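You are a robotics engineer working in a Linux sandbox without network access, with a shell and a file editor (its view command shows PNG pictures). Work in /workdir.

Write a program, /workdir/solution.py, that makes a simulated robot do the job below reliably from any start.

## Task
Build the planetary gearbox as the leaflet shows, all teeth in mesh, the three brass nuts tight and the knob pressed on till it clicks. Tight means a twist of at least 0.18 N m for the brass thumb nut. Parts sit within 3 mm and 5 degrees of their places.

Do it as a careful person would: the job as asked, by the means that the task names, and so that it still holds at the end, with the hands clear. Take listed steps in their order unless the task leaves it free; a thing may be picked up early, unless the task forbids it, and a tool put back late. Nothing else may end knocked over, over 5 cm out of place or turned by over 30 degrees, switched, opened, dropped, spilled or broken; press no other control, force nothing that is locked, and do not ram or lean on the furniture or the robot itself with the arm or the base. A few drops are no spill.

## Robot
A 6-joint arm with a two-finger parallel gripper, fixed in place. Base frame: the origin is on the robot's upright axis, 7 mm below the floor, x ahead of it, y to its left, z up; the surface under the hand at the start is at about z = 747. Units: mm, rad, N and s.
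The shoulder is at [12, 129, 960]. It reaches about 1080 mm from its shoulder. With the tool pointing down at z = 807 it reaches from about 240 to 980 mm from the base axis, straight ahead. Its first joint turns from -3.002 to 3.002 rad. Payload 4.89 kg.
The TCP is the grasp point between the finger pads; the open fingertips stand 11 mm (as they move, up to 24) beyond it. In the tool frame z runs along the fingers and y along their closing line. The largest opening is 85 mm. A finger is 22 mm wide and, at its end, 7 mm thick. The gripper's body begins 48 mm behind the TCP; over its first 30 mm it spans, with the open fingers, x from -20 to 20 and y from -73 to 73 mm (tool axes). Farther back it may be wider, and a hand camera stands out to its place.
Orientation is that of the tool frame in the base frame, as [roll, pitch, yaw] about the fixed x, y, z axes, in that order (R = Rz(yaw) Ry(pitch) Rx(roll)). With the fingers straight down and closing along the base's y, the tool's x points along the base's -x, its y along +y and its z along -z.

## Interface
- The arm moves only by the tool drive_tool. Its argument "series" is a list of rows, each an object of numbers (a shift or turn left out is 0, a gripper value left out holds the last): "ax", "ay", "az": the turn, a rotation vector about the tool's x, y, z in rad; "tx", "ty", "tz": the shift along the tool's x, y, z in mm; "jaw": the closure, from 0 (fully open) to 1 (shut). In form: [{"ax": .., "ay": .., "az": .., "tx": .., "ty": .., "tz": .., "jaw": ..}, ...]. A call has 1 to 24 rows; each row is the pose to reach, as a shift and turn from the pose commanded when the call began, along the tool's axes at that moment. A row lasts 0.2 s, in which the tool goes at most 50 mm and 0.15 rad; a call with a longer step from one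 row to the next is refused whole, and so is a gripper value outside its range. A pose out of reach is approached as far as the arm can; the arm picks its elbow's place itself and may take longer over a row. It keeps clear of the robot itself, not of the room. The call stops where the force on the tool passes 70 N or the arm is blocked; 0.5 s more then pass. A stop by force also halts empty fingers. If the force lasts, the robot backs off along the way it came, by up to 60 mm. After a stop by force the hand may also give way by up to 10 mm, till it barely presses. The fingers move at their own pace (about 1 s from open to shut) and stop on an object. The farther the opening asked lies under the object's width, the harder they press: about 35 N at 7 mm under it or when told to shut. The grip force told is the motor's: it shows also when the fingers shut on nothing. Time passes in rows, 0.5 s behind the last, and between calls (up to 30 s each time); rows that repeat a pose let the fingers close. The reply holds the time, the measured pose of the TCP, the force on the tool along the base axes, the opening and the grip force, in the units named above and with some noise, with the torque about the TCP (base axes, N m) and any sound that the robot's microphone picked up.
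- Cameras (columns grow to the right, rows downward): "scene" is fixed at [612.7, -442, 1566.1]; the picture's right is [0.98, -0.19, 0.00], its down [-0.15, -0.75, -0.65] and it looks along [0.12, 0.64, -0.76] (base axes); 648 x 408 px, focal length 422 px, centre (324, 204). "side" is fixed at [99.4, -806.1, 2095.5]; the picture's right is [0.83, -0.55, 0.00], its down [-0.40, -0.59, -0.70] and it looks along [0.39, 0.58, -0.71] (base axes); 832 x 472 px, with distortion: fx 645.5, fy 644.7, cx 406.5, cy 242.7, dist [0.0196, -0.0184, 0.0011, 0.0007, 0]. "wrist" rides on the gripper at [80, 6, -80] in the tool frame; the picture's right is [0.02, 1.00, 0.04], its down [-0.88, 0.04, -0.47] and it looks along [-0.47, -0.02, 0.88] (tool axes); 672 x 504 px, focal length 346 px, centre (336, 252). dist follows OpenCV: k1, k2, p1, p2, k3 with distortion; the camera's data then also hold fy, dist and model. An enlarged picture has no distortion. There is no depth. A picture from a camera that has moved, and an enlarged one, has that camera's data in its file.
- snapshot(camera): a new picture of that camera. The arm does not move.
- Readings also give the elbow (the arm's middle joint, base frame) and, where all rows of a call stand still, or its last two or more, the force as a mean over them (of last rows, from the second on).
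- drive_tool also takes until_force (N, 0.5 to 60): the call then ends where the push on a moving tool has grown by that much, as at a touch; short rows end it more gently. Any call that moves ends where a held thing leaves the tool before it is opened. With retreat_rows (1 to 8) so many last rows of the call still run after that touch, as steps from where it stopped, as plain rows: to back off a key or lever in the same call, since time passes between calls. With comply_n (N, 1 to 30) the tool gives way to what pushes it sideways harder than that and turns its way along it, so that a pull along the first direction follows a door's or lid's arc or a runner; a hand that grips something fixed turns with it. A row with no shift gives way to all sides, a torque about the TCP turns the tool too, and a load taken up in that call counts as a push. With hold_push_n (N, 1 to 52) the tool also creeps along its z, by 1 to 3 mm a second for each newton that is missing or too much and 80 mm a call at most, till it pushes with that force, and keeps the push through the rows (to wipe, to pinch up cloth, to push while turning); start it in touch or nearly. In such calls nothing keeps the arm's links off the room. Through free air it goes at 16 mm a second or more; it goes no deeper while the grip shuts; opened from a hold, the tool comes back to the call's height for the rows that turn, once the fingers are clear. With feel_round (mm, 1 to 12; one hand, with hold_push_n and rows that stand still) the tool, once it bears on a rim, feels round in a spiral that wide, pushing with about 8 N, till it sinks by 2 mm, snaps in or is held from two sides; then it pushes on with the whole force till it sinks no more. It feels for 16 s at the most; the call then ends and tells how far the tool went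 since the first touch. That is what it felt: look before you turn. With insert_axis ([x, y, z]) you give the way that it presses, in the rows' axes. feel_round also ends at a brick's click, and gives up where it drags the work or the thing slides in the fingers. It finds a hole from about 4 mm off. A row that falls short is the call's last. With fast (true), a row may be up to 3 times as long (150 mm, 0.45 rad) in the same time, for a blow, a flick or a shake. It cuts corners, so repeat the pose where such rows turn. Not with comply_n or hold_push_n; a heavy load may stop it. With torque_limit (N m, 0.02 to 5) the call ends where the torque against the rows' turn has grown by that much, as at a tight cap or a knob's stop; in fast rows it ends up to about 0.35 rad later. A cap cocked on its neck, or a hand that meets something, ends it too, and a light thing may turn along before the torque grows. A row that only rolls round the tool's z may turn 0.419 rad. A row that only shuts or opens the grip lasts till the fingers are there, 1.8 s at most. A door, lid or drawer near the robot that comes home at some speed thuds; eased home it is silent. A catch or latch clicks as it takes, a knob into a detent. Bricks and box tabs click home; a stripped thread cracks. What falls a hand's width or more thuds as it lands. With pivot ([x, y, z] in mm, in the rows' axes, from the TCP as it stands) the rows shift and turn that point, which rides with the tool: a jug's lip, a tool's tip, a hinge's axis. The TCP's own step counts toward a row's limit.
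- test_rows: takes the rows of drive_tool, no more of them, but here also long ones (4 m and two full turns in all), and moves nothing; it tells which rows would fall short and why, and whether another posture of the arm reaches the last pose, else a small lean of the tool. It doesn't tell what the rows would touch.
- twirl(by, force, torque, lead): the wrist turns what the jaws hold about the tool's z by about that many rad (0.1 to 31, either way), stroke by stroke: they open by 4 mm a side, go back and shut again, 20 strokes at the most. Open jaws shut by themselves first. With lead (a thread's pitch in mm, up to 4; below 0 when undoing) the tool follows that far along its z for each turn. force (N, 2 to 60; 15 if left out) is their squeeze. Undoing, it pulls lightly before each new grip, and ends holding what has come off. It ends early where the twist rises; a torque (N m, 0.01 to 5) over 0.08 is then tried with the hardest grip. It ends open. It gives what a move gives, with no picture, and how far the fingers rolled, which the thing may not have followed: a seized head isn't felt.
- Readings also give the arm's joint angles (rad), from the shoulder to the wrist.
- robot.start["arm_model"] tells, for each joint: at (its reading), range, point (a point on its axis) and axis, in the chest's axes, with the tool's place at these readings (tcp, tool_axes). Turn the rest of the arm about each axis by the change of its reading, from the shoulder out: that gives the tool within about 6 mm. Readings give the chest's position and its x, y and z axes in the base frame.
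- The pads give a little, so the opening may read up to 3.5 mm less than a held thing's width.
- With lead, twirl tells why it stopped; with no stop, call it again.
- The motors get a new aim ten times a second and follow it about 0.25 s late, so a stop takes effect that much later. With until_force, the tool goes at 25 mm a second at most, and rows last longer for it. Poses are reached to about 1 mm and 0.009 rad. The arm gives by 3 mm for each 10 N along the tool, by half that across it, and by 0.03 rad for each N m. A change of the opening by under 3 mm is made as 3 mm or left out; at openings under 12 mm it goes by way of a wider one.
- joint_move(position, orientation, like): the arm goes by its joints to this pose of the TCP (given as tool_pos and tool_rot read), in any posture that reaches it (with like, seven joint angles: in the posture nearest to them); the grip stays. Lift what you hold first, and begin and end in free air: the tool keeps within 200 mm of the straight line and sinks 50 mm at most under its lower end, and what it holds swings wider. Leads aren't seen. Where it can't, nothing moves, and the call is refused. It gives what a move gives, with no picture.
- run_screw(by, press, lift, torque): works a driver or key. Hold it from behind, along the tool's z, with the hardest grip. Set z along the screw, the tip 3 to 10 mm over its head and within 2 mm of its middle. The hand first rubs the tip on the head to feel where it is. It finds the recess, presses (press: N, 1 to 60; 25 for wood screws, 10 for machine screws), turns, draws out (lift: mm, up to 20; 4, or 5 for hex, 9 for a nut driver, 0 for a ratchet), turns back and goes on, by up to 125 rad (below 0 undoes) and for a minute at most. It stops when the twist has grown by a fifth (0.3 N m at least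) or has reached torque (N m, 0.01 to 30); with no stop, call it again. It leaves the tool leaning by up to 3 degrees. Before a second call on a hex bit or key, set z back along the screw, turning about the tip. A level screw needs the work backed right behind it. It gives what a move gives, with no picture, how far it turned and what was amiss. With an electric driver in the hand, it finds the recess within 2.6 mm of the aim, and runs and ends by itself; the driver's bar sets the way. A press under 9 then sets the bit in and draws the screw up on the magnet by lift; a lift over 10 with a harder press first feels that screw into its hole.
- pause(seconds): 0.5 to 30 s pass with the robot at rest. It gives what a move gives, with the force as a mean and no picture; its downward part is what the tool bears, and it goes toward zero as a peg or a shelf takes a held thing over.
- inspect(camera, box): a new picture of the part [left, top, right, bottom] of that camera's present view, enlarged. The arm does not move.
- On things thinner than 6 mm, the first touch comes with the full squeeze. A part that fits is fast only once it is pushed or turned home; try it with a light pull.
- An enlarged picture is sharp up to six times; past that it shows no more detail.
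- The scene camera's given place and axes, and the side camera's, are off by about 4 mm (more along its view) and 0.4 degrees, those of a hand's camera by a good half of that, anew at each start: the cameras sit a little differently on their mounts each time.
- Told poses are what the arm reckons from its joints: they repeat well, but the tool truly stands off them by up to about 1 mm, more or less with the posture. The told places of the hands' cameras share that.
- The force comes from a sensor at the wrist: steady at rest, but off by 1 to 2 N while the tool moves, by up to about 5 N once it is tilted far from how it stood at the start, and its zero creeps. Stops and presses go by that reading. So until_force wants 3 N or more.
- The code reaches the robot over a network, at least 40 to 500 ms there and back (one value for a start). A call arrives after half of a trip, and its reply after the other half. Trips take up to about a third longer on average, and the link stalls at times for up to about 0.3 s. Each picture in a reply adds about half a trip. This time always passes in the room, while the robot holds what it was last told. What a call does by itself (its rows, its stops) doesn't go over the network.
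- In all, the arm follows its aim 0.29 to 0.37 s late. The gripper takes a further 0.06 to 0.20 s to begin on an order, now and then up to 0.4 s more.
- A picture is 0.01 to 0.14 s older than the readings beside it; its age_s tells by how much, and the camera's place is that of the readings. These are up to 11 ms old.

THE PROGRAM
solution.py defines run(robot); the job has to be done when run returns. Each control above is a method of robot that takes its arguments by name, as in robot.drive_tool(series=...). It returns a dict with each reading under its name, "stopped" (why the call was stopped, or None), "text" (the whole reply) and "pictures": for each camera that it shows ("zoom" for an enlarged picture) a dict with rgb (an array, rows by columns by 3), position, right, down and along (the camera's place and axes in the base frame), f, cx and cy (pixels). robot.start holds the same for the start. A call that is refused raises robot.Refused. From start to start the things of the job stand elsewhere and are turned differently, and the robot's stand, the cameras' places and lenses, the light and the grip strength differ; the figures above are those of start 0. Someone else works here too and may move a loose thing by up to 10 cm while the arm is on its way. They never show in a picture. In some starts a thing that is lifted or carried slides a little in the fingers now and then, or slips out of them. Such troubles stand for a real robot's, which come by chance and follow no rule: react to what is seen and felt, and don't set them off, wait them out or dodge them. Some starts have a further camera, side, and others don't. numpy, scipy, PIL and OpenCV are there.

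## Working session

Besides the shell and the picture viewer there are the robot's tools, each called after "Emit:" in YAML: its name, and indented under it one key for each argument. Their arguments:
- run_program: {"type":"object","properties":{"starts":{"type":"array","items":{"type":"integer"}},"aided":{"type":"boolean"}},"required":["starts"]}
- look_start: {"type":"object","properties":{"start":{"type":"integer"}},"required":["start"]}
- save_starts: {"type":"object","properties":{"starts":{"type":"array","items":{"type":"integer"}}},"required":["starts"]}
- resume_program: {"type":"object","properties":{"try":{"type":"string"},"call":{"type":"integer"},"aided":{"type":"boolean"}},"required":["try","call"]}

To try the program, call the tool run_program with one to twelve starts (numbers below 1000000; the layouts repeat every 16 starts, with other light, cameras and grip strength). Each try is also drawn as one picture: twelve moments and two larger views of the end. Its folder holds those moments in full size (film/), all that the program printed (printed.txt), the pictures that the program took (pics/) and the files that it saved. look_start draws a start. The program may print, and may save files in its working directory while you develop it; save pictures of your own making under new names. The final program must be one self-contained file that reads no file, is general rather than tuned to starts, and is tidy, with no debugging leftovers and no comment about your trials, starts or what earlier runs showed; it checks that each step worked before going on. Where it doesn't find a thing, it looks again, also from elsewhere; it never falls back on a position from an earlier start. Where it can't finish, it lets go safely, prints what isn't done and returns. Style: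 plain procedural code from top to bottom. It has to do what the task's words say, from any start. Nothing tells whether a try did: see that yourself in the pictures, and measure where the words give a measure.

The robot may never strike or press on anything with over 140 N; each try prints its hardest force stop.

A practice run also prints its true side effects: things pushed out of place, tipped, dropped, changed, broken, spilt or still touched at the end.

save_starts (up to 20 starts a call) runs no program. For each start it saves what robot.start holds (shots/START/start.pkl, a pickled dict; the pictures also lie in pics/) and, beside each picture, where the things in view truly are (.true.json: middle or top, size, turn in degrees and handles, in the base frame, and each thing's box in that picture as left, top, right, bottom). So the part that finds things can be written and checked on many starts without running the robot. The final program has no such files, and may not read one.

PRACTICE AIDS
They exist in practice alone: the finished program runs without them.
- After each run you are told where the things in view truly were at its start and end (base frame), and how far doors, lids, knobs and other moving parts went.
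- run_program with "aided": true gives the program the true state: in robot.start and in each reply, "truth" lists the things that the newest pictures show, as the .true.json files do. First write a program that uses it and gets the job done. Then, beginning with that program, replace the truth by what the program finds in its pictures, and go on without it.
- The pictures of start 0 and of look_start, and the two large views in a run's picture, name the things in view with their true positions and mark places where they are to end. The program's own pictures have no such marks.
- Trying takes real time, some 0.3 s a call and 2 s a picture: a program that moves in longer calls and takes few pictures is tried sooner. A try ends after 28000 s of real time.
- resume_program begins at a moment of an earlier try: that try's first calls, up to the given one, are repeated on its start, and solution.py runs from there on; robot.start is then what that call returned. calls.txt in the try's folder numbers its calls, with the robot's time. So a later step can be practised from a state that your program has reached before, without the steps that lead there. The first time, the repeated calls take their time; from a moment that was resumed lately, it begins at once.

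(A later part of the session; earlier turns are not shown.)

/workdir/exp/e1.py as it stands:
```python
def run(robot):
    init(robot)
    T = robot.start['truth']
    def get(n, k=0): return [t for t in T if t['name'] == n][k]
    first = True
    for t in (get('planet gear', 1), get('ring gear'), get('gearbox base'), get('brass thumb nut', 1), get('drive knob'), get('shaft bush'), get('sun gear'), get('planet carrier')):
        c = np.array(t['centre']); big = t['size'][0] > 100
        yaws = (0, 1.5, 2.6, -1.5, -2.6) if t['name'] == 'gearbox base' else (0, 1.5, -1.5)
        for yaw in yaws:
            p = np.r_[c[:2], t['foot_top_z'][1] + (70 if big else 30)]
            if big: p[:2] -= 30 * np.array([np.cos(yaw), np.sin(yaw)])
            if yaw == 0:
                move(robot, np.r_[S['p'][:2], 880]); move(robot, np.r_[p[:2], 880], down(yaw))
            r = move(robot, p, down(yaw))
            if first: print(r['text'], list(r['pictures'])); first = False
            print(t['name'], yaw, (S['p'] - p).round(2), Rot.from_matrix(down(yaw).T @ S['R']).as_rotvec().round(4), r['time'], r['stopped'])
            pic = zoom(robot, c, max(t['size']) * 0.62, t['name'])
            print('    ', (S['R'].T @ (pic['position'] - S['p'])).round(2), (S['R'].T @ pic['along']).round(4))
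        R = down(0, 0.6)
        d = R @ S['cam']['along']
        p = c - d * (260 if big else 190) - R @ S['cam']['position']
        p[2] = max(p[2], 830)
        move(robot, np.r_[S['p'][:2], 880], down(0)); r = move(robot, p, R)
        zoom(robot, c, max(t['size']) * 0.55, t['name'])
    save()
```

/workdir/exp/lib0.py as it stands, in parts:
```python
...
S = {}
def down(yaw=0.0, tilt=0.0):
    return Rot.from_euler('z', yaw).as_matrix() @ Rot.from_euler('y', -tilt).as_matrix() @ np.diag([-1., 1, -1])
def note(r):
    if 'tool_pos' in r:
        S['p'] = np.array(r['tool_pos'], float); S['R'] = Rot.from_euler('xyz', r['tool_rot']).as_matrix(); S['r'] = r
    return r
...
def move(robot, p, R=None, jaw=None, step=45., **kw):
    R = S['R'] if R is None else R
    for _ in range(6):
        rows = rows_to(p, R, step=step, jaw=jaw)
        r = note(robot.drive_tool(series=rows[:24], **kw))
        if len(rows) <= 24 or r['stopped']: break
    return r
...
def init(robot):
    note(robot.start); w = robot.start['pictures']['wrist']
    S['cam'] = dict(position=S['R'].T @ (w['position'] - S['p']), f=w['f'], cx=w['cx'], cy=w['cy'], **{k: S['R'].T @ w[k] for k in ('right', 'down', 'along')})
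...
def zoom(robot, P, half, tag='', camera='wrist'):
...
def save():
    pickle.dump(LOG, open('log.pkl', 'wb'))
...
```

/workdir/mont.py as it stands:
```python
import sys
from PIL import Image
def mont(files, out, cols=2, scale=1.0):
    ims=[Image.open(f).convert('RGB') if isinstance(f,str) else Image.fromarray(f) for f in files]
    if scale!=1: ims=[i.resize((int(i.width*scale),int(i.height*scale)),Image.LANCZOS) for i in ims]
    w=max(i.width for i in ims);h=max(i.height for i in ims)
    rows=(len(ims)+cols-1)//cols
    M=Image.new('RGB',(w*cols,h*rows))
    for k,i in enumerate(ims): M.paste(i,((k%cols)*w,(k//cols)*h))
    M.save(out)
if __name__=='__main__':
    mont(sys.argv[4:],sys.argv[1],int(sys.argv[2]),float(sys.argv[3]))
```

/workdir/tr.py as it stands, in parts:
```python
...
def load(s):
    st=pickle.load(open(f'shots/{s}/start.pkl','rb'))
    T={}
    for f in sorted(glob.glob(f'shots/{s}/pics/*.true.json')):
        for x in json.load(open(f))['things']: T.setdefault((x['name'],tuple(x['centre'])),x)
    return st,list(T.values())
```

View /workdir/tmp/a.png

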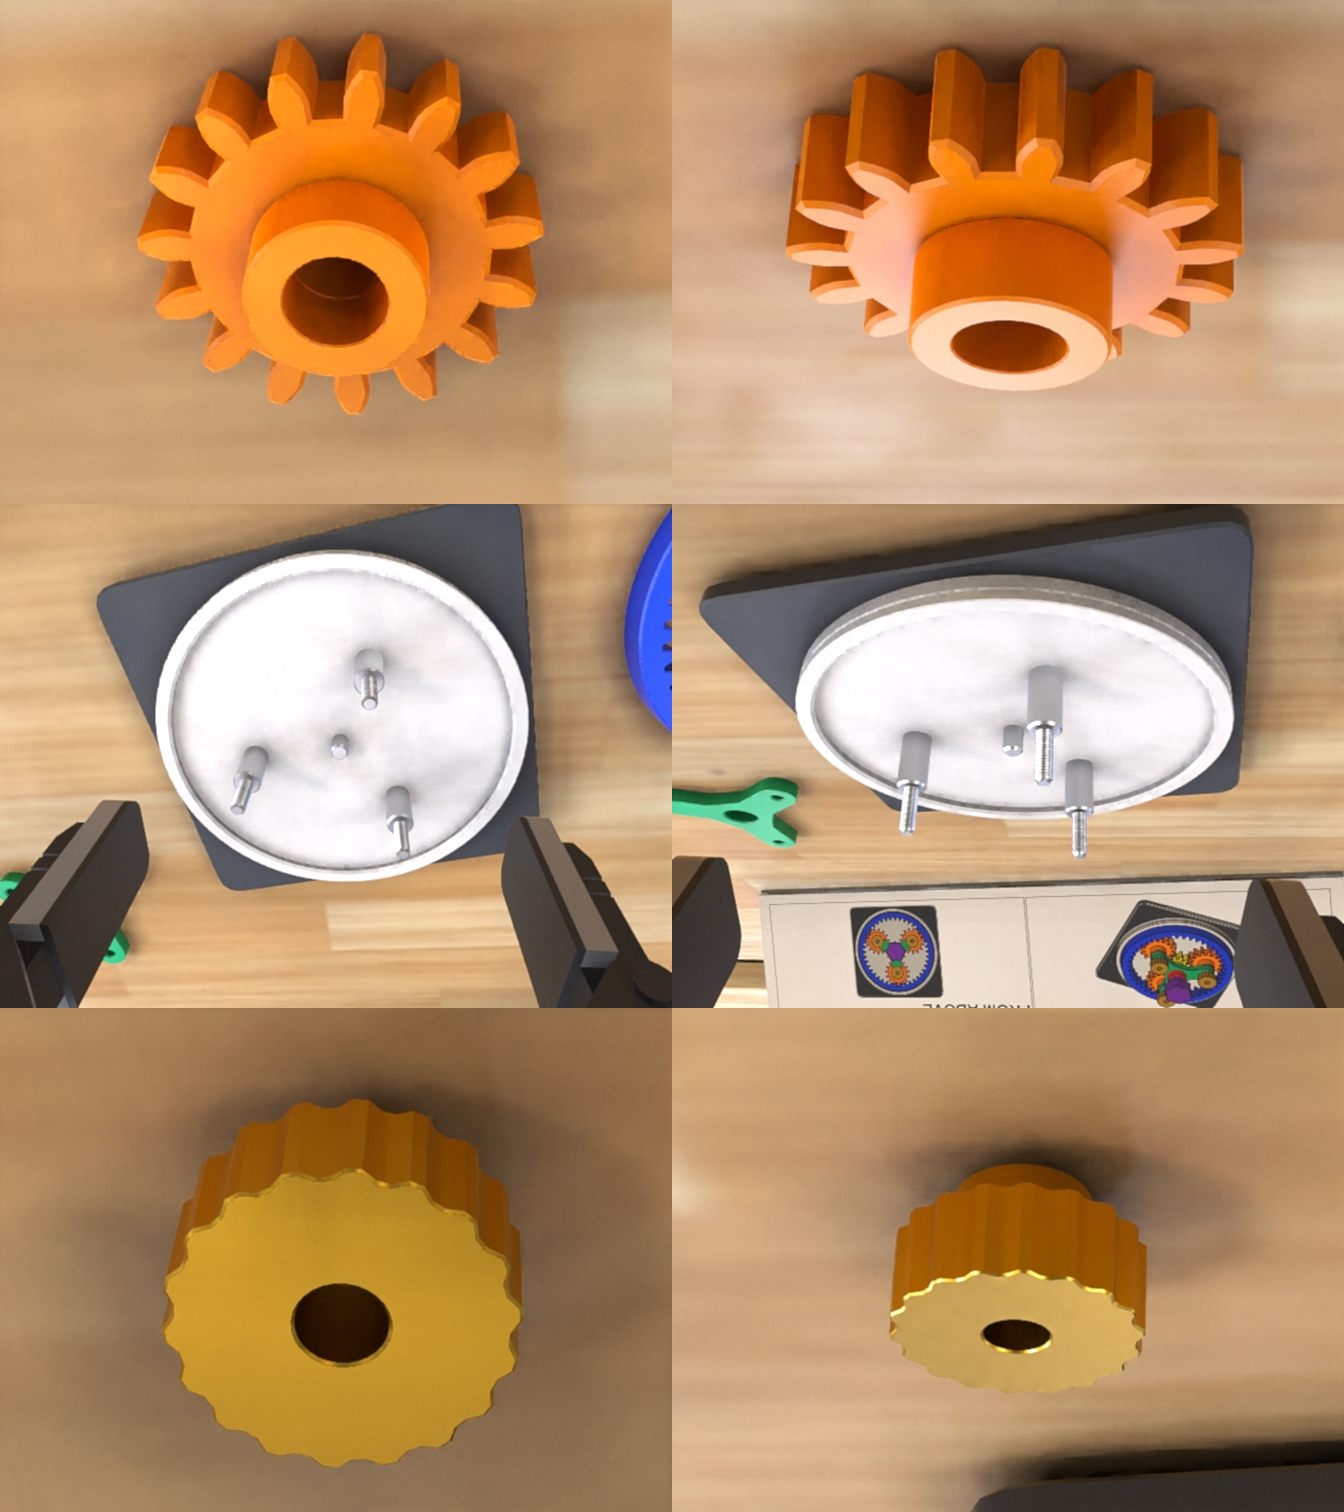

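View /workdir/tmp/b.png

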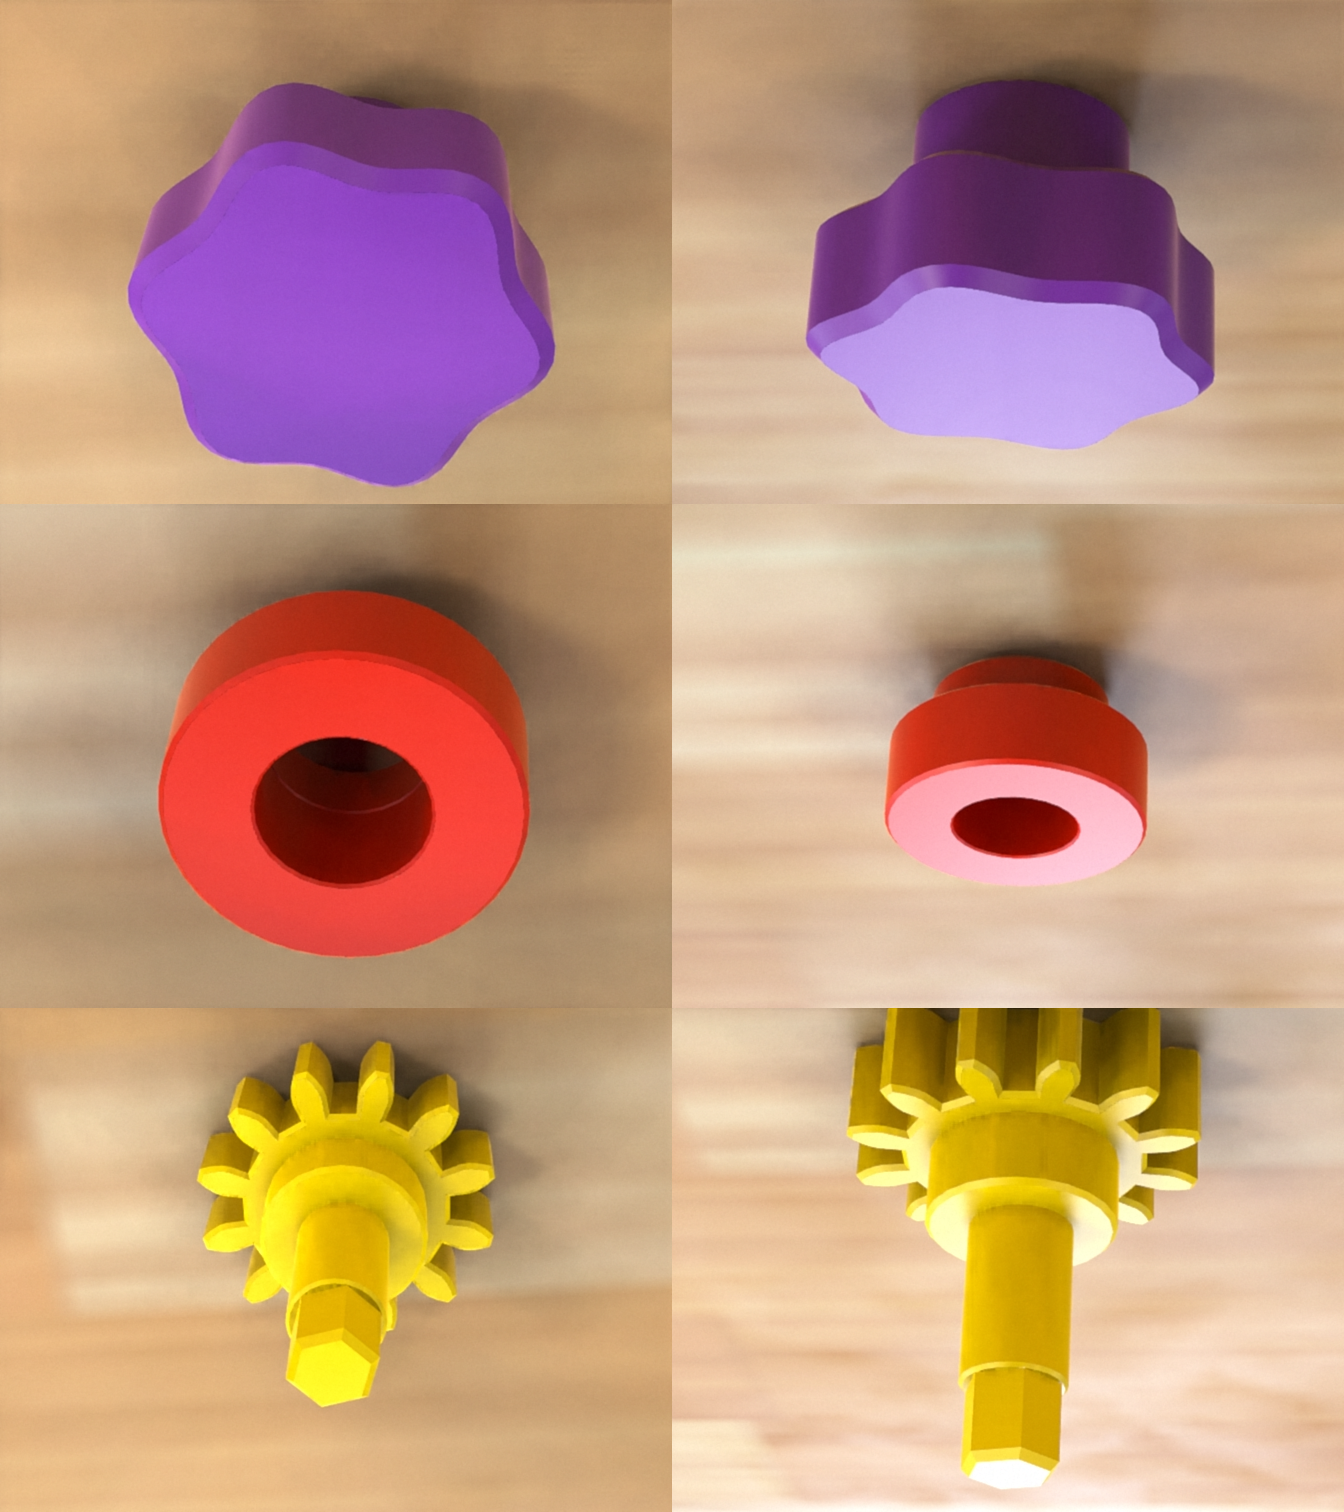

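View /workdir/tmp/c.png

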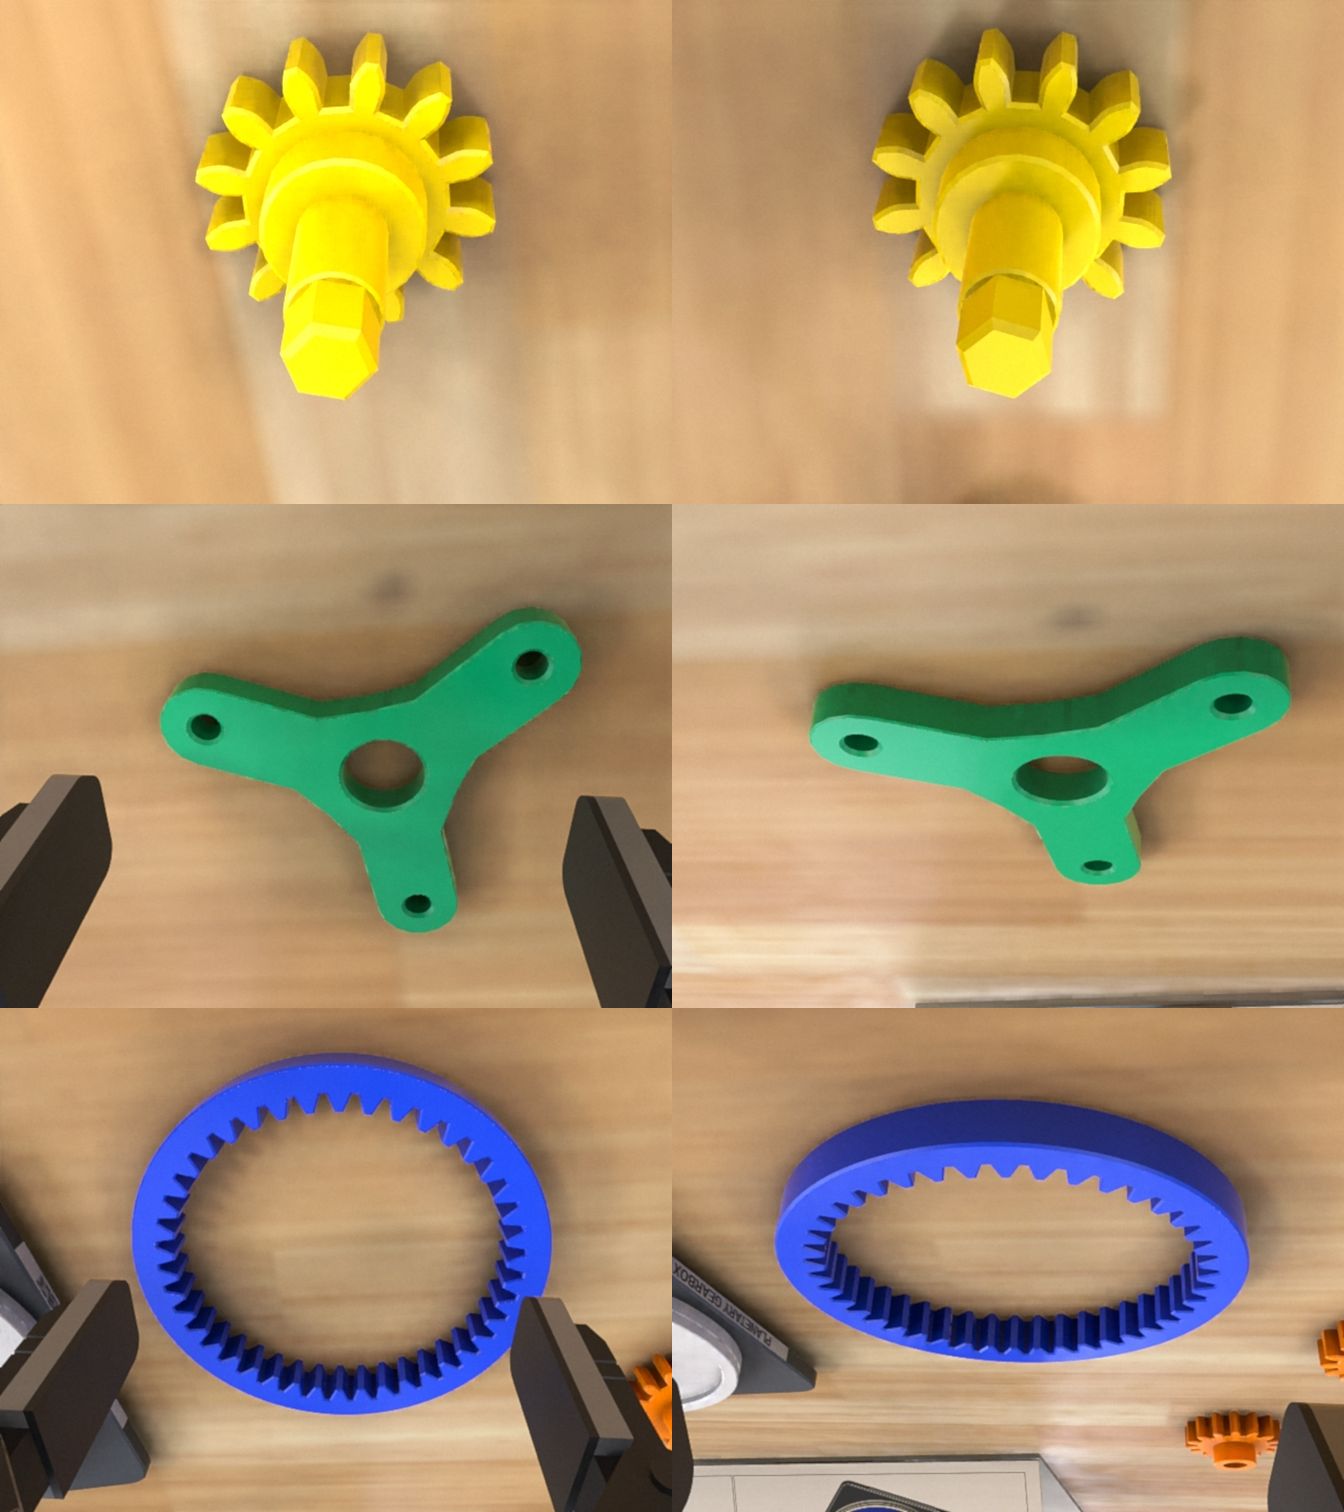

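```bash
cd /workdir; mkdir -p src dev; cat > dev/rect.py <<'EOF'
import numpy as np, cv2, pickle, sys
sys.path.insert(0,'/workdir')
from mont import mont
def proj(c, P):
    d = np.asarray(P, float) - c['position']; z = d @ c['along']
    return np.stack([c['cx'] + c['f'] * (d @ c['right']) / z, c['cy'] + c['f'] * (d @ c['down']) / z], -1)
def rect(pic, c, z, half, n=640, grid=5, yaw=0):
    g=(np.arange(n)+.5)/n*2*half-half
    X,Y=np.meshgrid(g,-g); cs,sn=np.cos(yaw),np.sin(yaw)
    uv=proj(pic,np.stack([X*cs-Y*sn+c[0],X*sn+Y*cs+c[1],0*X+z],-1)).astype(np.float32)-.5
    im=cv2.remap(pic['rgb'],uv[...,0],uv[...,1],cv2.INTER_LINEAR)
    o=im.copy()
    for k in np.arange(-200,200,grid):
        u=int(round((k+half)/2/half*n)); col=(255,255,255) if k==0 else (0,0,0)
        cv2.line(o,(u,0),(u,n),col,1); cv2.line(o,(0,u),(n,u),col,1)
    return cv2.addWeighted(im,.7,o,.3,0)
if __name__=='__main__':
    L=pickle.load(open('runs/004_start0/log.pkl','rb'))
    d=np.radians
    mont([rect(L[0],(601,541),759.5,28,yaw=d(101)),rect(L[4],(716,368),761,75,yaw=d(-80)),rect(L[30],(900,30),754.5,55,yaw=d(165)),rect(L[18],(707,0),772.5,22,yaw=d(141))],'tmp/a.png',2)
EOF
python3 dev/rect.py
```

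```text
(no output)
```

View /workdir/tmp/a.png

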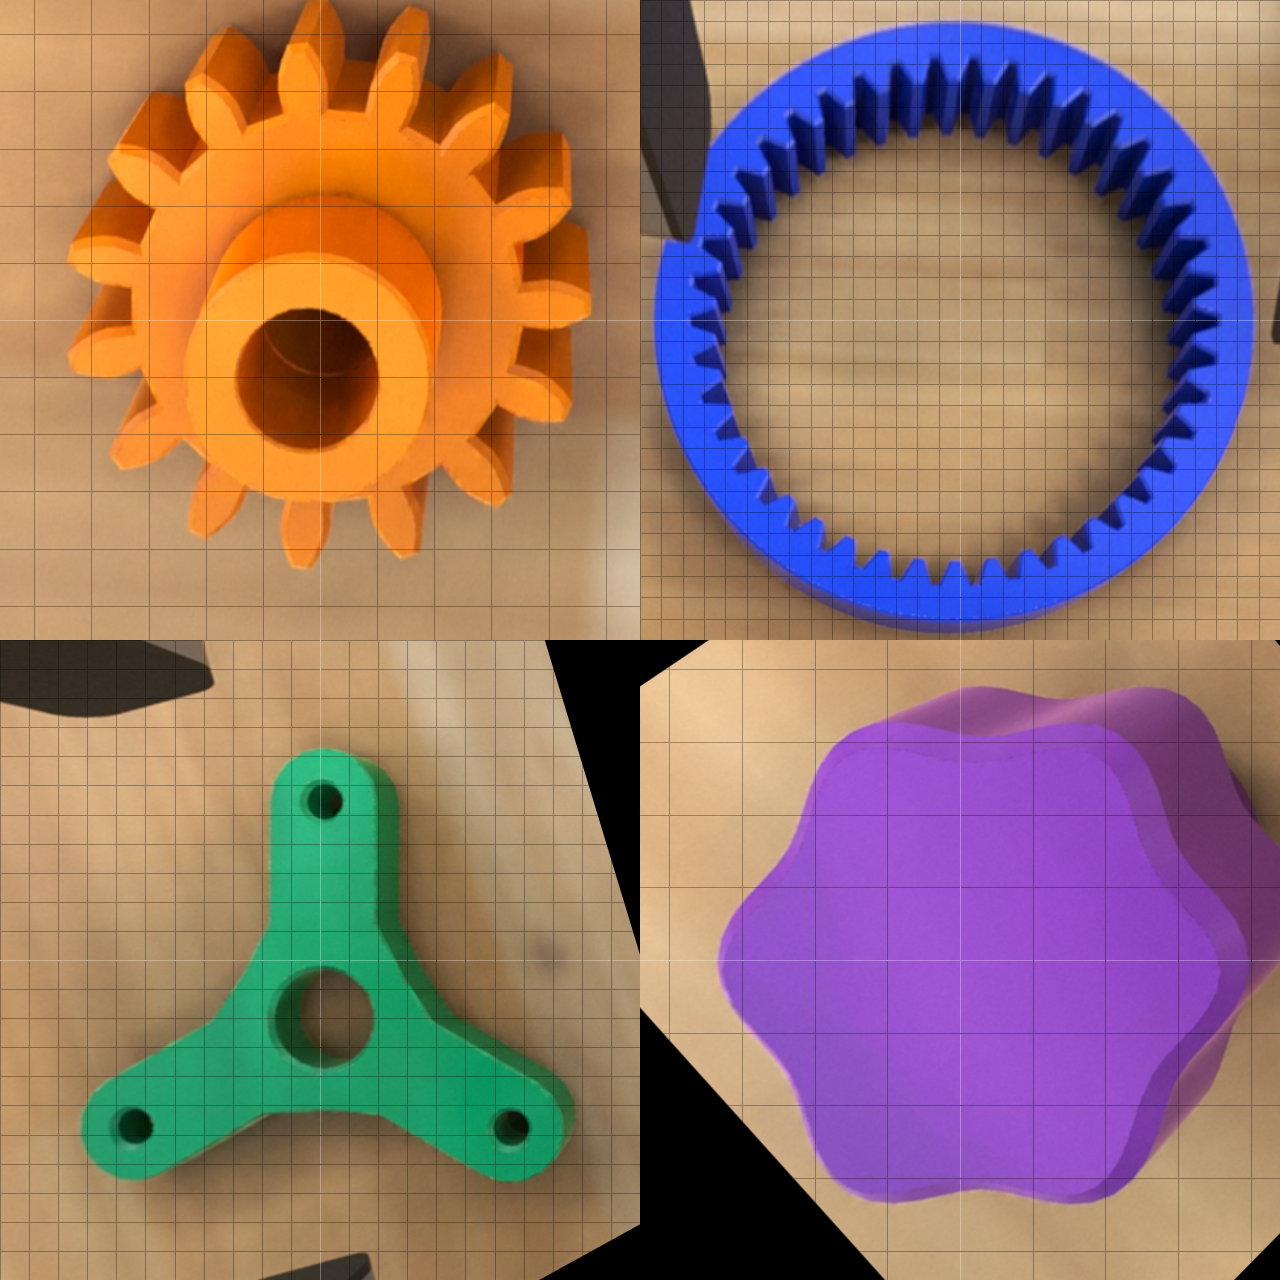

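```bash
cd /workdir; cat > dev/shapefit.py <<'EOF'
import numpy as np, cv2, pickle, sys
sys.path.insert(0,'/workdir')
from mont import mont
from scipy.spatial.transform import Rotation as Rot
from scipy.optimize import least_squares
from scipy.sparse import lil_matrix
def proj(c, P):
    d = np.asarray(P, float) - c['position']; z = d @ c['along']
    return np.stack([c['cx'] + c['f'] * (d @ c['right']) / z, c['cy'] + c['f'] * (d @ c['down']) / z], -1)
def rot2(a): return np.array([[np.cos(a),-np.sin(a)],[np.sin(a),np.cos(a)]])
def circle(r,n=72,amp=0,k=0,c=(0,0)):
    a=np.arange(n)*2*np.pi/n; return (r+amp*np.cos(k*a))[:,None]*np.c_[np.cos(a),np.sin(a)]+c
def star(half,n,sub=1):
    h=np.array(half,float); one=np.r_[h*[1,-1],h[::-1]]
    P=np.concatenate([one@rot2(2*np.pi*k/n).T for k in range(n)])
    t=np.arange(sub)/sub
    return (P[:,None]+(np.roll(P,-1,0)-P)[:,None]*t[None,:,None]).reshape(-1,2)
def B(o,z0,z1,ct,cb,hole=False,sides=False): return dict(o=o,z0=z0,z1=z1,ct=ct,cb=cb,hole=hole,sides=sides)
PAR={
'planet gear':dict(r0=16.9,w0=1.55,w1=2.1,w2=1.9,w3=1.4,w4=.7,r4=23.6,h=12.3,H=20.7,hub=10.55,bore=6.05,c=.4,cb=.4,ch=.4,cbore=.2),
'sun gear':dict(r0=12.8,w0=1.45,w1=2.0,w2=1.9,w3=1.4,w4=.65,r4=19.45,h=12.3,H=20.2,hub=10.55,sh=5.55,zs=38.5,zt=47.7,hex=5.3,c=.4,cb=.4,ch=.4,chex=1.0,hexa=0.),
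'ring gear':dict(R=71.6,h=14.2,rt=55.8,rr=61.8,wt=3.2,wr=.7,c=.5,ct=.3),
'planet carrier':dict(a=37.5,w=9.3,x0=16.,flat=16.2,h=7.7,hole=8.5,hs=3.1,c=.4,ch=.5,cs=.6),
'shaft bush':dict(R=12.2,h=14.,z0=5.5,r=8.1,bore=5.9,c=.5,cb=.3),
'brass thumb nut':dict(R=11.6,amp=.3,h=15.,z0=5.,r=6.8,bore=3.1,c=.3,cb=.3),
'drive knob':dict(R=17.2,amp=1.1,h=25.5,z0=11.5,r=10.5,c=1.5,cb=1.0),
'gearbox base':dict(a=37.5,sq=83,zp=7.,Ro=78.,Ri=72.3,zd=13.,zr=17.,rs=5.55,zs=34.,rt=2.8,zt=56.,rp=3.8,zpin=22.,c=.5,cs=.6,ct=.8,cp=1.),
}
def shape(n,p):
    if n=='planet gear':
        return [B(star([(p['r0'],p['w0']),(19.6,p['w1']),(20.9,p['w2']),(22.3,p['w3']),(p['r4'],p['w4'])],15,2),0,p['h'],p['c'],p['cb']),
          B(circle(p['hub']),p['h'],p['H'],p['ch'],0,sides=True),B(circle(p['bore']),0,p['H'],p['cbore'],0,True)]
    if n=='sun gear':
        x=p['hex']*.866
        return [B(star([(p['r0'],p['w0']),(15.6,p['w1']),(16.8,p['w2']),(18.1,p['w3']),(p['r4'],p['w4'])],12,2),0,p['h'],p['c'],p['cb']),
          B(circle(p['hub']),p['h'],p['H'],p['ch'],0,sides=True),B(circle(p['sh']),p['H'],p['zs'],p['ch'],0,sides=True),
          B(star([(x,p['hex']*.499)],6,5)@rot2(p['hexa']+np.pi/6).T,p['zs'],p['zt'],p['chex'],0,sides=True)]
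    if n=='ring gear':
        return [B(circle(p['R'],240),0,p['h'],p['c'],p['c']),B(star([(p['rt'],p['wt']),(p['rr'],p['wr'])],42,3),0,p['h'],p['ct'],p['ct'],True)]
    if n=='planet carrier':
        a=np.radians(np.arange(90,0,-12.)); arc=np.c_[p['a']+p['w']*np.cos(a),p['w']*np.sin(a)]
        f=p['flat']*np.array([np.cos(1.04),np.sin(1.04)]); k=np.array([p['x0'],p['w']])
        half=np.r_[[f+(k-f)*t for t in(0,.25,.5,.75)],[k+(arc[0]-k)*t for t in np.arange(8)/8],arc]
        return [B(star(half,3,2),0,p['h'],p['c'],p['c']),B(circle(p['hole']),0,p['h'],p['ch'],p['ch'],True)]+[B(circle(p['hs'],36,c=rot2(k*2*np.pi/3)@[p['a'],0]),0,p['h'],p['cs'],p['cs'],True) for k in range(3)]
    if n=='shaft bush':
        return [B(circle(p['r']),0,p['z0'],0,p['c']),B(circle(p['R']),p['z0'],p['h'],p['c'],p['c'],sides=True),B(circle(p['bore']),0,p['h'],p['cb'],0,True)]
    if n=='brass thumb nut':
        return [B(circle(p['r']),0,p['z0'],0,p['c']),B(circle(p['R'],144,p['amp'],18),p['z0'],p['h'],p['c'],p['c']),B(circle(p['bore']),0,p['h'],p['cb'],0,True)]
    if n=='drive knob':
        return [B(circle(p['r']),0,p['z0'],0,.5,sides=True),B(circle(p['R'],144,p['amp'],6),p['z0'],p['h'],p['c'],p['cb'],sides=True)]
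    if n=='gearbox base':
        o=[B(circle(p['Ro'],200),p['zp'],p['zr'],p['c'],0),B(circle(p['Ri'],200),p['zd'],p['zr'],p['c'],0,True),B(circle(p['rp'],36),p['zd'],p['zpin'],p['cp'],0,sides=True)]
        for k in range(3):
            c=rot2(k*2*np.pi/3)@[p['a'],0]
            o+=[B(circle(p['rs'],36,c=c),p['zd'],p['zs'],p['cs'],0,sides=True),B(circle(p['rt'],24,c=c),p['zs'],p['zt'],p['ct'],0,sides=True)]
        return o
def cand(bodies):
    """all candidate edge points"""
    out=[]
    for b in bodies:
        o=b['o']; t=np.roll(o,-1,0)-o; m=o+t/2; t/=np.linalg.norm(t,axis=1)[:,None]; n=np.c_[t[:,1],-t[:,0]]*(-1 if b['hole'] else 1)
        N=len(o); one=np.ones(N)
        for lev,(off,z) in enumerate(((b['ct'],b['z1']),(0,b['z1']-b['ct']),(0,b['z0']+b['cb']),(b['cb'],b['z0']))):
            out.append(np.c_[m-off*n,z*one,t,0*one,n,n,lev*one])
        if b['sides']:
            for z in np.linspace(b['z0']+1,b['z1']-1.5,8):
                out.append(np.c_[o,z*one,0*t,one,n,np.roll(n,1,0),4*one])
    return np.concatenate(out)
def maps(bodies,res=.15):
    R=max(np.abs(b['o']).max() for b in bodies)+1; n=int(2*R/res)+1
    top=np.full((n,n),-1e3,np.float32); bot=np.full((n,n),1e3,np.float32)
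    for b in bodies:
        m=np.zeros((n,n),np.uint8); cv2.fillPoly(m,[np.round((b['o']+R)/res).astype(np.int32)],1)
        k=int((b['ct']+.25)/res)*2+1; ker=cv2.getStructuringElement(cv2.MORPH_ELLIPSE,(k,k))
        if b['hole']: m=cv2.dilate(m,ker)>0; top[m]=b['z0']-.3
        else: m=cv2.erode(m,ker)>0; top[m]=b['z1']; bot[m]=np.minimum(bot[m],b['z0'])
    return top,bot,R,res
def hidden(M,P,eye):
    top,bot,R,res=M; v=eye-P; v/=np.linalg.norm(v,axis=1)[:,None]
    Q=P[:,None]+v[:,None]*np.r_[np.arange(.6,15,.4),np.arange(15,90,1.)][None,:,None]
    ij=np.clip(np.round((Q[...,:2]+R)/res).astype(int),0,len(top)-1)
    return ((Q[...,2]<top[ij[...,1],ij[...,0]])&(Q[...,2]>bot[ij[...,1],ij[...,0]])).any(1)
def select(C,M,eye):
    v=eye-C[:,:3]; a=(v[:,:2]*C[:,6:8]).sum(1); a2=(v[:,:2]*C[:,8:10]).sum(1); b=v[:,2]; lev=C[:,10]
    want=np.where(a+b<0,0,np.where(a<0,1,np.where(a<b,2,3)))
    s=(lev==want)|((lev==1)&(a>.2*b))|((lev==4)&(a*a2<0))
    i=np.nonzero(s)[0]; return i[~hidden(M,C[i,:3],eye)]
def Rz(a): return Rot.from_euler('z',a).as_matrix()
def fixcam(pic,e):
    A=np.c_[pic['right'],pic['down'],pic['along']]; A2=A@Rot.from_rotvec(e[3:6]*.01).as_matrix()
    return dict(pic,position=pic['position']+A@e[:3],right=A2[:,0],down=A2[:,1],along=A2[:,2],f=pic['f']*(1+e[6]*.01))
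def search(pic,uv,nn,L):
    if 'g' not in pic: pic['g']=cv2.GaussianBlur(np.sqrt(pic['rgb'].astype(np.float32)+8)*16,(0,0),.8)
    s=np.arange(-L-1,L+1.01,.5); tt=np.c_[-nn[:,1],nn[:,0]]
    pr=0
    for d in(-1.5,0,1.5):
        Q=(uv[:,None]+nn[:,None]*s[None,:,None]+d*tt[:,None]-.5).astype(np.float32)
        pr=pr+cv2.remap(pic['g'],Q[...,0],Q[...,1],cv2.INTER_LINEAR,borderMode=cv2.BORDER_REPLICATE)/3
    g=np.linalg.norm(pr[:,2:]-pr[:,:-2],axis=2); s=s[2:-2]
    pk=(g[:,1:-1]>=g[:,2:])&(g[:,1:-1]>g[:,:-2]); sc=g[:,1:-1]*pk*np.exp(-.5*(s/(L*.6))**2)
    k=sc.argmax(1); r=np.arange(len(k)); a,b,c=g[r,k],g[r,k+1],g[r,k+2]
    off=s[k]+.25*(a-c)/np.minimum(a-2*b+c,-1e-6)
    H,W=pic['rgb'].shape[:2]
    ok=pk[r,k]&(b>2.)&(uv>3).all(1)&(uv<[W-3,H-3]).all(1)
    return np.where(ok,off,0),ok*np.minimum(b/8,1)
def draw(pic,uv,w):
    im=pic['rgb'].copy()
    for p,x in zip(uv,w): cv2.circle(im,tuple(np.round((p-.5)*16).astype(int).tolist()),14,(0,255,255) if x>0 else (0,0,0),-1,cv2.LINE_AA,4)
    return im
def bundle(obs,poses,e,Ls,free=True,fix=(),freecam=True):
    names=sorted({k[0] for k in poses}); keys=[(n,k) for n in names for k in PAR[n] if free and (n,k) not in fix]; pk=list(poses)
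    for L in Ls:
        Cs={n:cand(shape(n,PAR[n])) for n in names}; Ms={n:maps(shape(n,PAR[n])) for n in names}; data=[]
        for key,pic in obs:
            c=fixcam(pic,e); q=poses[key]; R=Rz(q[3]); C=Cs[key[0]]
            i=select(C,Ms[key[0]],R.T@(c['position']-q[:3])); P=C[i,:3]@R.T+q[:3]; uv=proj(c,P); t=proj(c,P+.1*C[i,3:6]@R.T)-uv; t/=np.linalg.norm(t,axis=1)[:,None]; nn=np.c_[t[:,1],-t[:,0]]
            ppm=c['f']/np.linalg.norm(c['position']-q[:3])
            off,w=search(pic,uv,nn,max(3,round(L*ppm))); data.append((key,pic,i,uv+nn*off[:,None],nn,w/np.sqrt(ppm/8),uv,ppm))
        x0=np.r_[e,np.concatenate([poses[k] for k in pk]),[PAR[n][k] for n,k in keys],np.zeros(2*len(obs))]; np0=7+4*len(pk)
        cache={}
        def res(x):
            out=[]
            for j,(key,pic,i,tg,nn,w,_,ppm) in enumerate(data):
                n=key[0]; p=dict(PAR[n],**{k:v for (m,k),v in zip(keys,x[np0:]) if m==n}); h=(n,tuple(p.values()))
                if h not in cache: cache[h]=cand(shape(n,p))[:,:3]
                q=x[7+4*pk.index(key):][:4]
                out.append(((proj(fixcam(pic,x[:7]),cache[h][i]@Rz(q[3]).T+q[:3])+x[np0+len(keys)+2*j:][:2]*ppm-tg)*nn).sum(1)*w)
            res.parts=out
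            return np.concatenate(out+[(x-x0)[7:np0+len(keys)]*.7,x[np0+len(keys):]*6,(x[:7]*[.3,.3,.3,2,2,2,.5] if freecam else (x[:7]-e)*1e3)])
        x=x0.copy()
        for it in range(3):
            r0=res(x)
            if it==0: J=np.array([(res(x+d)-r0)/1e-4 for d in np.eye(len(x))*1e-4]).T
            for _ in range(4):
                w=1/np.sqrt(1+(r0/(max(L,.3)*2.5))**2); w[-len(x):]=1
                x=x-np.linalg.solve((J*w[:,None]**2).T@J,J.T@(w**2*r0)); r0=res(x)
        e=x[:7]
        for j,k in enumerate(pk): poses[k]=x[7+4*j:][:4]
        for (n,k),v in zip(keys,x[np0:]): PAR[n][k]=max(v,0) if k[0]=='c' else v
        print('L',L,'med',np.median(np.abs(r0[r0!=0])).round(2),'e',e.round(2),'shift',x[np0+len(keys):].std().round(3))
    return e,[draw(d[1],d[6],d[5]) for d in data]
if __name__=='__main__':
    L=pickle.load(open('runs/004_start0/log.pkl','rb')); d=np.radians
    poses={('planet gear',0):[601,541,747,d(101)],('ring gear',0):[716,368,747,d(-80)],('brass thumb nut',0):[663,91,747,d(-145)],('drive knob',0):[707,0,747,d(141)],
      ('shaft bush',0):[718,-134,747,0],('sun gear',0):[867,-109,747,d(48)],('planet carrier',0):[*(np.array([900,30])+rot2(d(165))@[0,-9.4]),747,d(255)],('gearbox base',0):[782,184,747,d(-76)]}
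    poses={k:np.array(v,float) for k,v in poses.items()}
    obs=[((l['tag'],0),l) for l in L]
    e,ims=bundle([o for o in obs],poses,np.zeros(7),(3,2.5,2,1.5),False)
    e,ims=bundle(obs,poses,e,(2,1.5,1,1,.7,.5,.4,.3,.3))
    for n in PAR: print(n,poses[(n,0)][:3].round(2),np.degrees(poses[(n,0)][3]).round(1),{k:round(float(v),2) for k,v in PAR[n].items()})
    pickle.dump((PAR,poses,e),open('tmp/par.pkl','wb'))
    mont([ims[i] for i in (0,8,13,14,26,29)],'tmp/a.png',2)
EOF
time python3 dev/shapefit.py
```

```text
L 3 med 2.04 e [-0.62  1.12 -5.97  0.12 -0.02 -0.27  2.4 ] shift 0.602
L 2.5 med 1.91 e [-0.74  1.35 -5.66  0.23  0.04 -0.25  1.95] shift 0.511
L 2 med 1.73 e [-0.69  1.56 -5.41  0.24 -0.   -0.21  1.42] shift 0.477
L 1.5 med 1.61 e [-0.65  1.45 -4.14  0.26 -0.02 -0.16  0.65] shift 0.393
L 2 med 0.69 e [-0.6   0.32 -3.31 -0.16 -0.03 -0.17  0.75] shift 0.248
L 1.5 med 0.56 e [-0.48  0.3  -4.18 -0.18 -0.09 -0.09  1.79] shift 0.196
L 1 med 0.47 e [-0.54  0.23 -3.54 -0.1  -0.04 -0.14  1.38] shift 0.195
L 1 med 0.46 e [-0.55  0.2  -3.47 -0.1  -0.02 -0.17  1.2 ] shift 0.209
L 0.7 med 0.41 e [-0.54  0.07 -3.09 -0.12 -0.03 -0.15  0.77] shift 0.19
L 0.5 med 0.38 e [-0.5  -0.04 -2.63 -0.1  -0.04 -0.14  0.37] shift 0.169
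L 0.4 med 0.36 e [-0.48 -0.11 -2.4  -0.1  -0.05 -0.14  0.13] shift 0.161
L 0.3 med 0.34 e [-0.46 -0.15 -2.34 -0.11 -0.06 -0.14  0.01] shift 0.153
L 0.3 med 0.34 e [-0.45 -0.15 -2.32 -0.12 -0.06 -0.14 -0.  ] shift 0.152
planet gear [600.86 540.95 747.08] 101.4 {'r0': 17.63, 'w0': 2.0, 'w1': 2.24, 'w2': 2.12, 'w3': 1.68, 'w4': 0.92, 'r4': 23.74, 'h': 11.56, 'H': 20.89, 'hub': 10.36, 'bore': 5.84, 'c': 0.88, 'cb': 0.67, 'ch': 0.61, 'cbore': 0.36}
sun gear [ 867.18 -108.87  746.45] 48.0 {'r0': 13.38, 'w0': 1.87, 'w1': 2.19, 'w2': 2.11, 'w3': 1.67, 'w4': 0.89, 'r4': 19.51, 'h': 11.86, 'H': 19.15, 'hub': 10.33, 'sh': 5.34, 'zs': 38.45, 'zt': 48.45, 'hex': 5.13, 'c': 0.61, 'cb': 1.33, 'ch': 0.0, 'chex': 1.35, 'hexa': 0.0}
ring gear [716.21 368.46 747.11] -79.9 {'R': 71.7, 'h': 13.68, 'rt': 57.15, 'rr': 62.84, 'wt': 2.99, 'wr': 0.98, 'c': 0.69, 'ct': 0.49}
planet carrier [902.65  39.45 747.22] 254.9 {'a': 38.11, 'w': 9.34, 'x0': 17.02, 'flat': 15.98, 'h': 7.56, 'hole': 8.69, 'hs': 3.05, 'c': 0.51, 'ch': 0.85, 'cs': 0.75}
shaft bush [ 718.39 -133.78  747.66] -1.9 {'R': 12.27, 'h': 13.66, 'z0': 4.75, 'r': 8.75, 'bore': 5.88, 'c': 0.61, 'cb': 0.38}
brass thumb nut [663.08  91.3  746.83] -142.6 {'R': 11.66, 'amp': 0.39, 'h': 15.24, 'z0': 5.53, 'r': 6.57, 'bore': 3.16, 'c': 0.37, 'cb': 0.39}
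drive knob [7.0727e+02 3.4000e-01 7.4683e+02] 140.8 {'R': 17.45, 'amp': 1.38, 'h': 25.66, 'z0': 13.19, 'r': 10.4, 'c': 1.55, 'cb': 0.07}
gearbox base [781.63 184.47 753.14] -75.5 {'a': 38.18, 'sq': 83.0, 'zp': 6.18, 'Ro': 78.57, 'Ri': 72.11, 'zd': 13.37, 'zr': 15.24, 'rs': 5.65, 'zs': 32.34, 'rt': 2.7, 'zt': 62.06, 'rp': 3.77, 'zpin': 20.86, 'c': 1.7, 'cs': 1.11, 'ct': 13.02, 'cp': 1.28}
real	0m22.119s
user	0m26.035s
sys	0m0.539s
```

View /workdir/tmp/a.png

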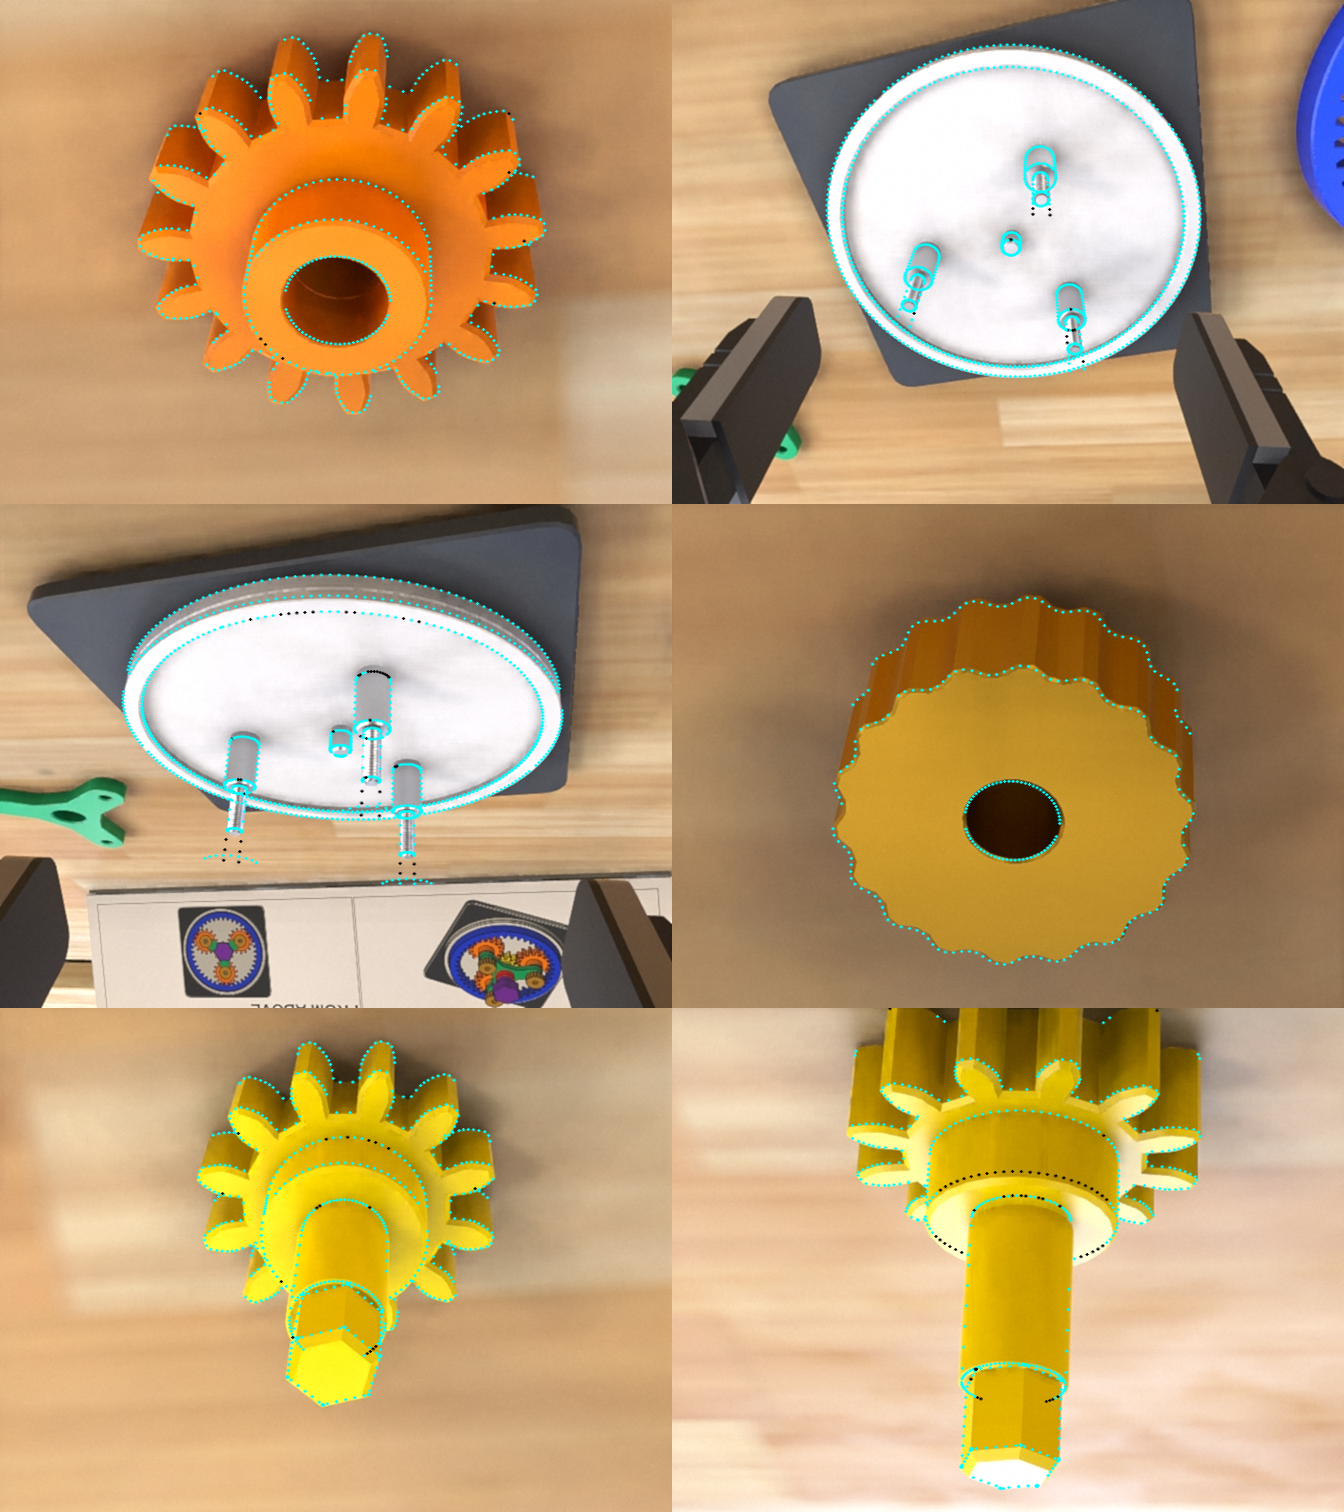

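```bash
cd /workdir; cat > exp/e2.py <<'EOF'
def run(robot):
    init(robot)
    p = np.array([600., 230, 800])
    move(robot, p, down(0))
    def pr(tag, r): print(tag, r['time'], (S['p'] - p).round(1), (1000 * Rot.from_matrix(S['R'] @ down(0).T).as_rotvec()).round(0), r['contact_force'], r['moment'], r['opening'], r['grip_force'], r['stopped'] or '')
    for k in range(3): pr('pause', note(robot.pause(seconds=.5)))
    for k in range(2): pr('null', note(robot.drive_tool(series=[{'tx': 0}])))
    for ax in ('tx', 'ty', 'tz'):
        for d in (.2, .2, .2, .2, .2, -.2, -.2, -.2, -.2, -.2):
            pr(ax + str(d), note(robot.drive_tool(series=[{ax: d}])))
    for ax in ('ax', 'az'):
        for d in (.003, .003, .003, -.003, -.003, -.003):
            pr(ax + str(d), note(robot.drive_tool(series=[{ax: d}])))
    for d in (-20, 5, 5, 5, 5): pr('tz' + str(d), note(robot.drive_tool(series=[{'tz': d}])))
    for op in (85, 65, 50, 36, 24, 12, 0):
        pr('op', move(robot, [600, 230, 777], down(0), jaw=1 - op / 85))
        pr('   ', note(robot.pause(seconds=.5)))
        zoom(robot, S['p'], 25 + op / 3, 'fingers')
        r = note(robot.drive_tool(series=[{'tz': 1. * k} for k in range(1, 25)], until_force=4)); pr('  touch', r)
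        pr('   ', note(robot.pause(seconds=.5)))
        if op == 24:
            print(r['text'])
            for k in range(4): pr('  push', note(robot.drive_tool(series=[{'tz': 1.}])))
    move(robot, [600, 230, 860], down(0), jaw=0)
    c = np.array([782, 184.3, 775])
    for yaw, tilt in ((0, 0), (1.5, 0), (0.7, .3), (0, .5), (-.7, .3), (-1.5, 0)):
        move(robot, c + [0, 0, 60] - 100 * tilt * np.array([np.cos(yaw), np.sin(yaw), 0]), down(yaw, tilt))
        zoom(robot, c, 45, 'gearbox base'); zoom(robot, c - [0, 0, 10], 85, 'gearbox base')
        if tilt == .5:
            zoom(robot, c + [-36.8, 10.2, 5], 20, 'gearbox base'); zoom(robot, c + [0, 0, -8], 10, 'gearbox base'); zoom(robot, c + [-20, 72, -12], 10, 'gearbox base')
    save()
EOF
cat exp/lib0.py exp/e2.py > solution.py
```

```text
(no output)
```

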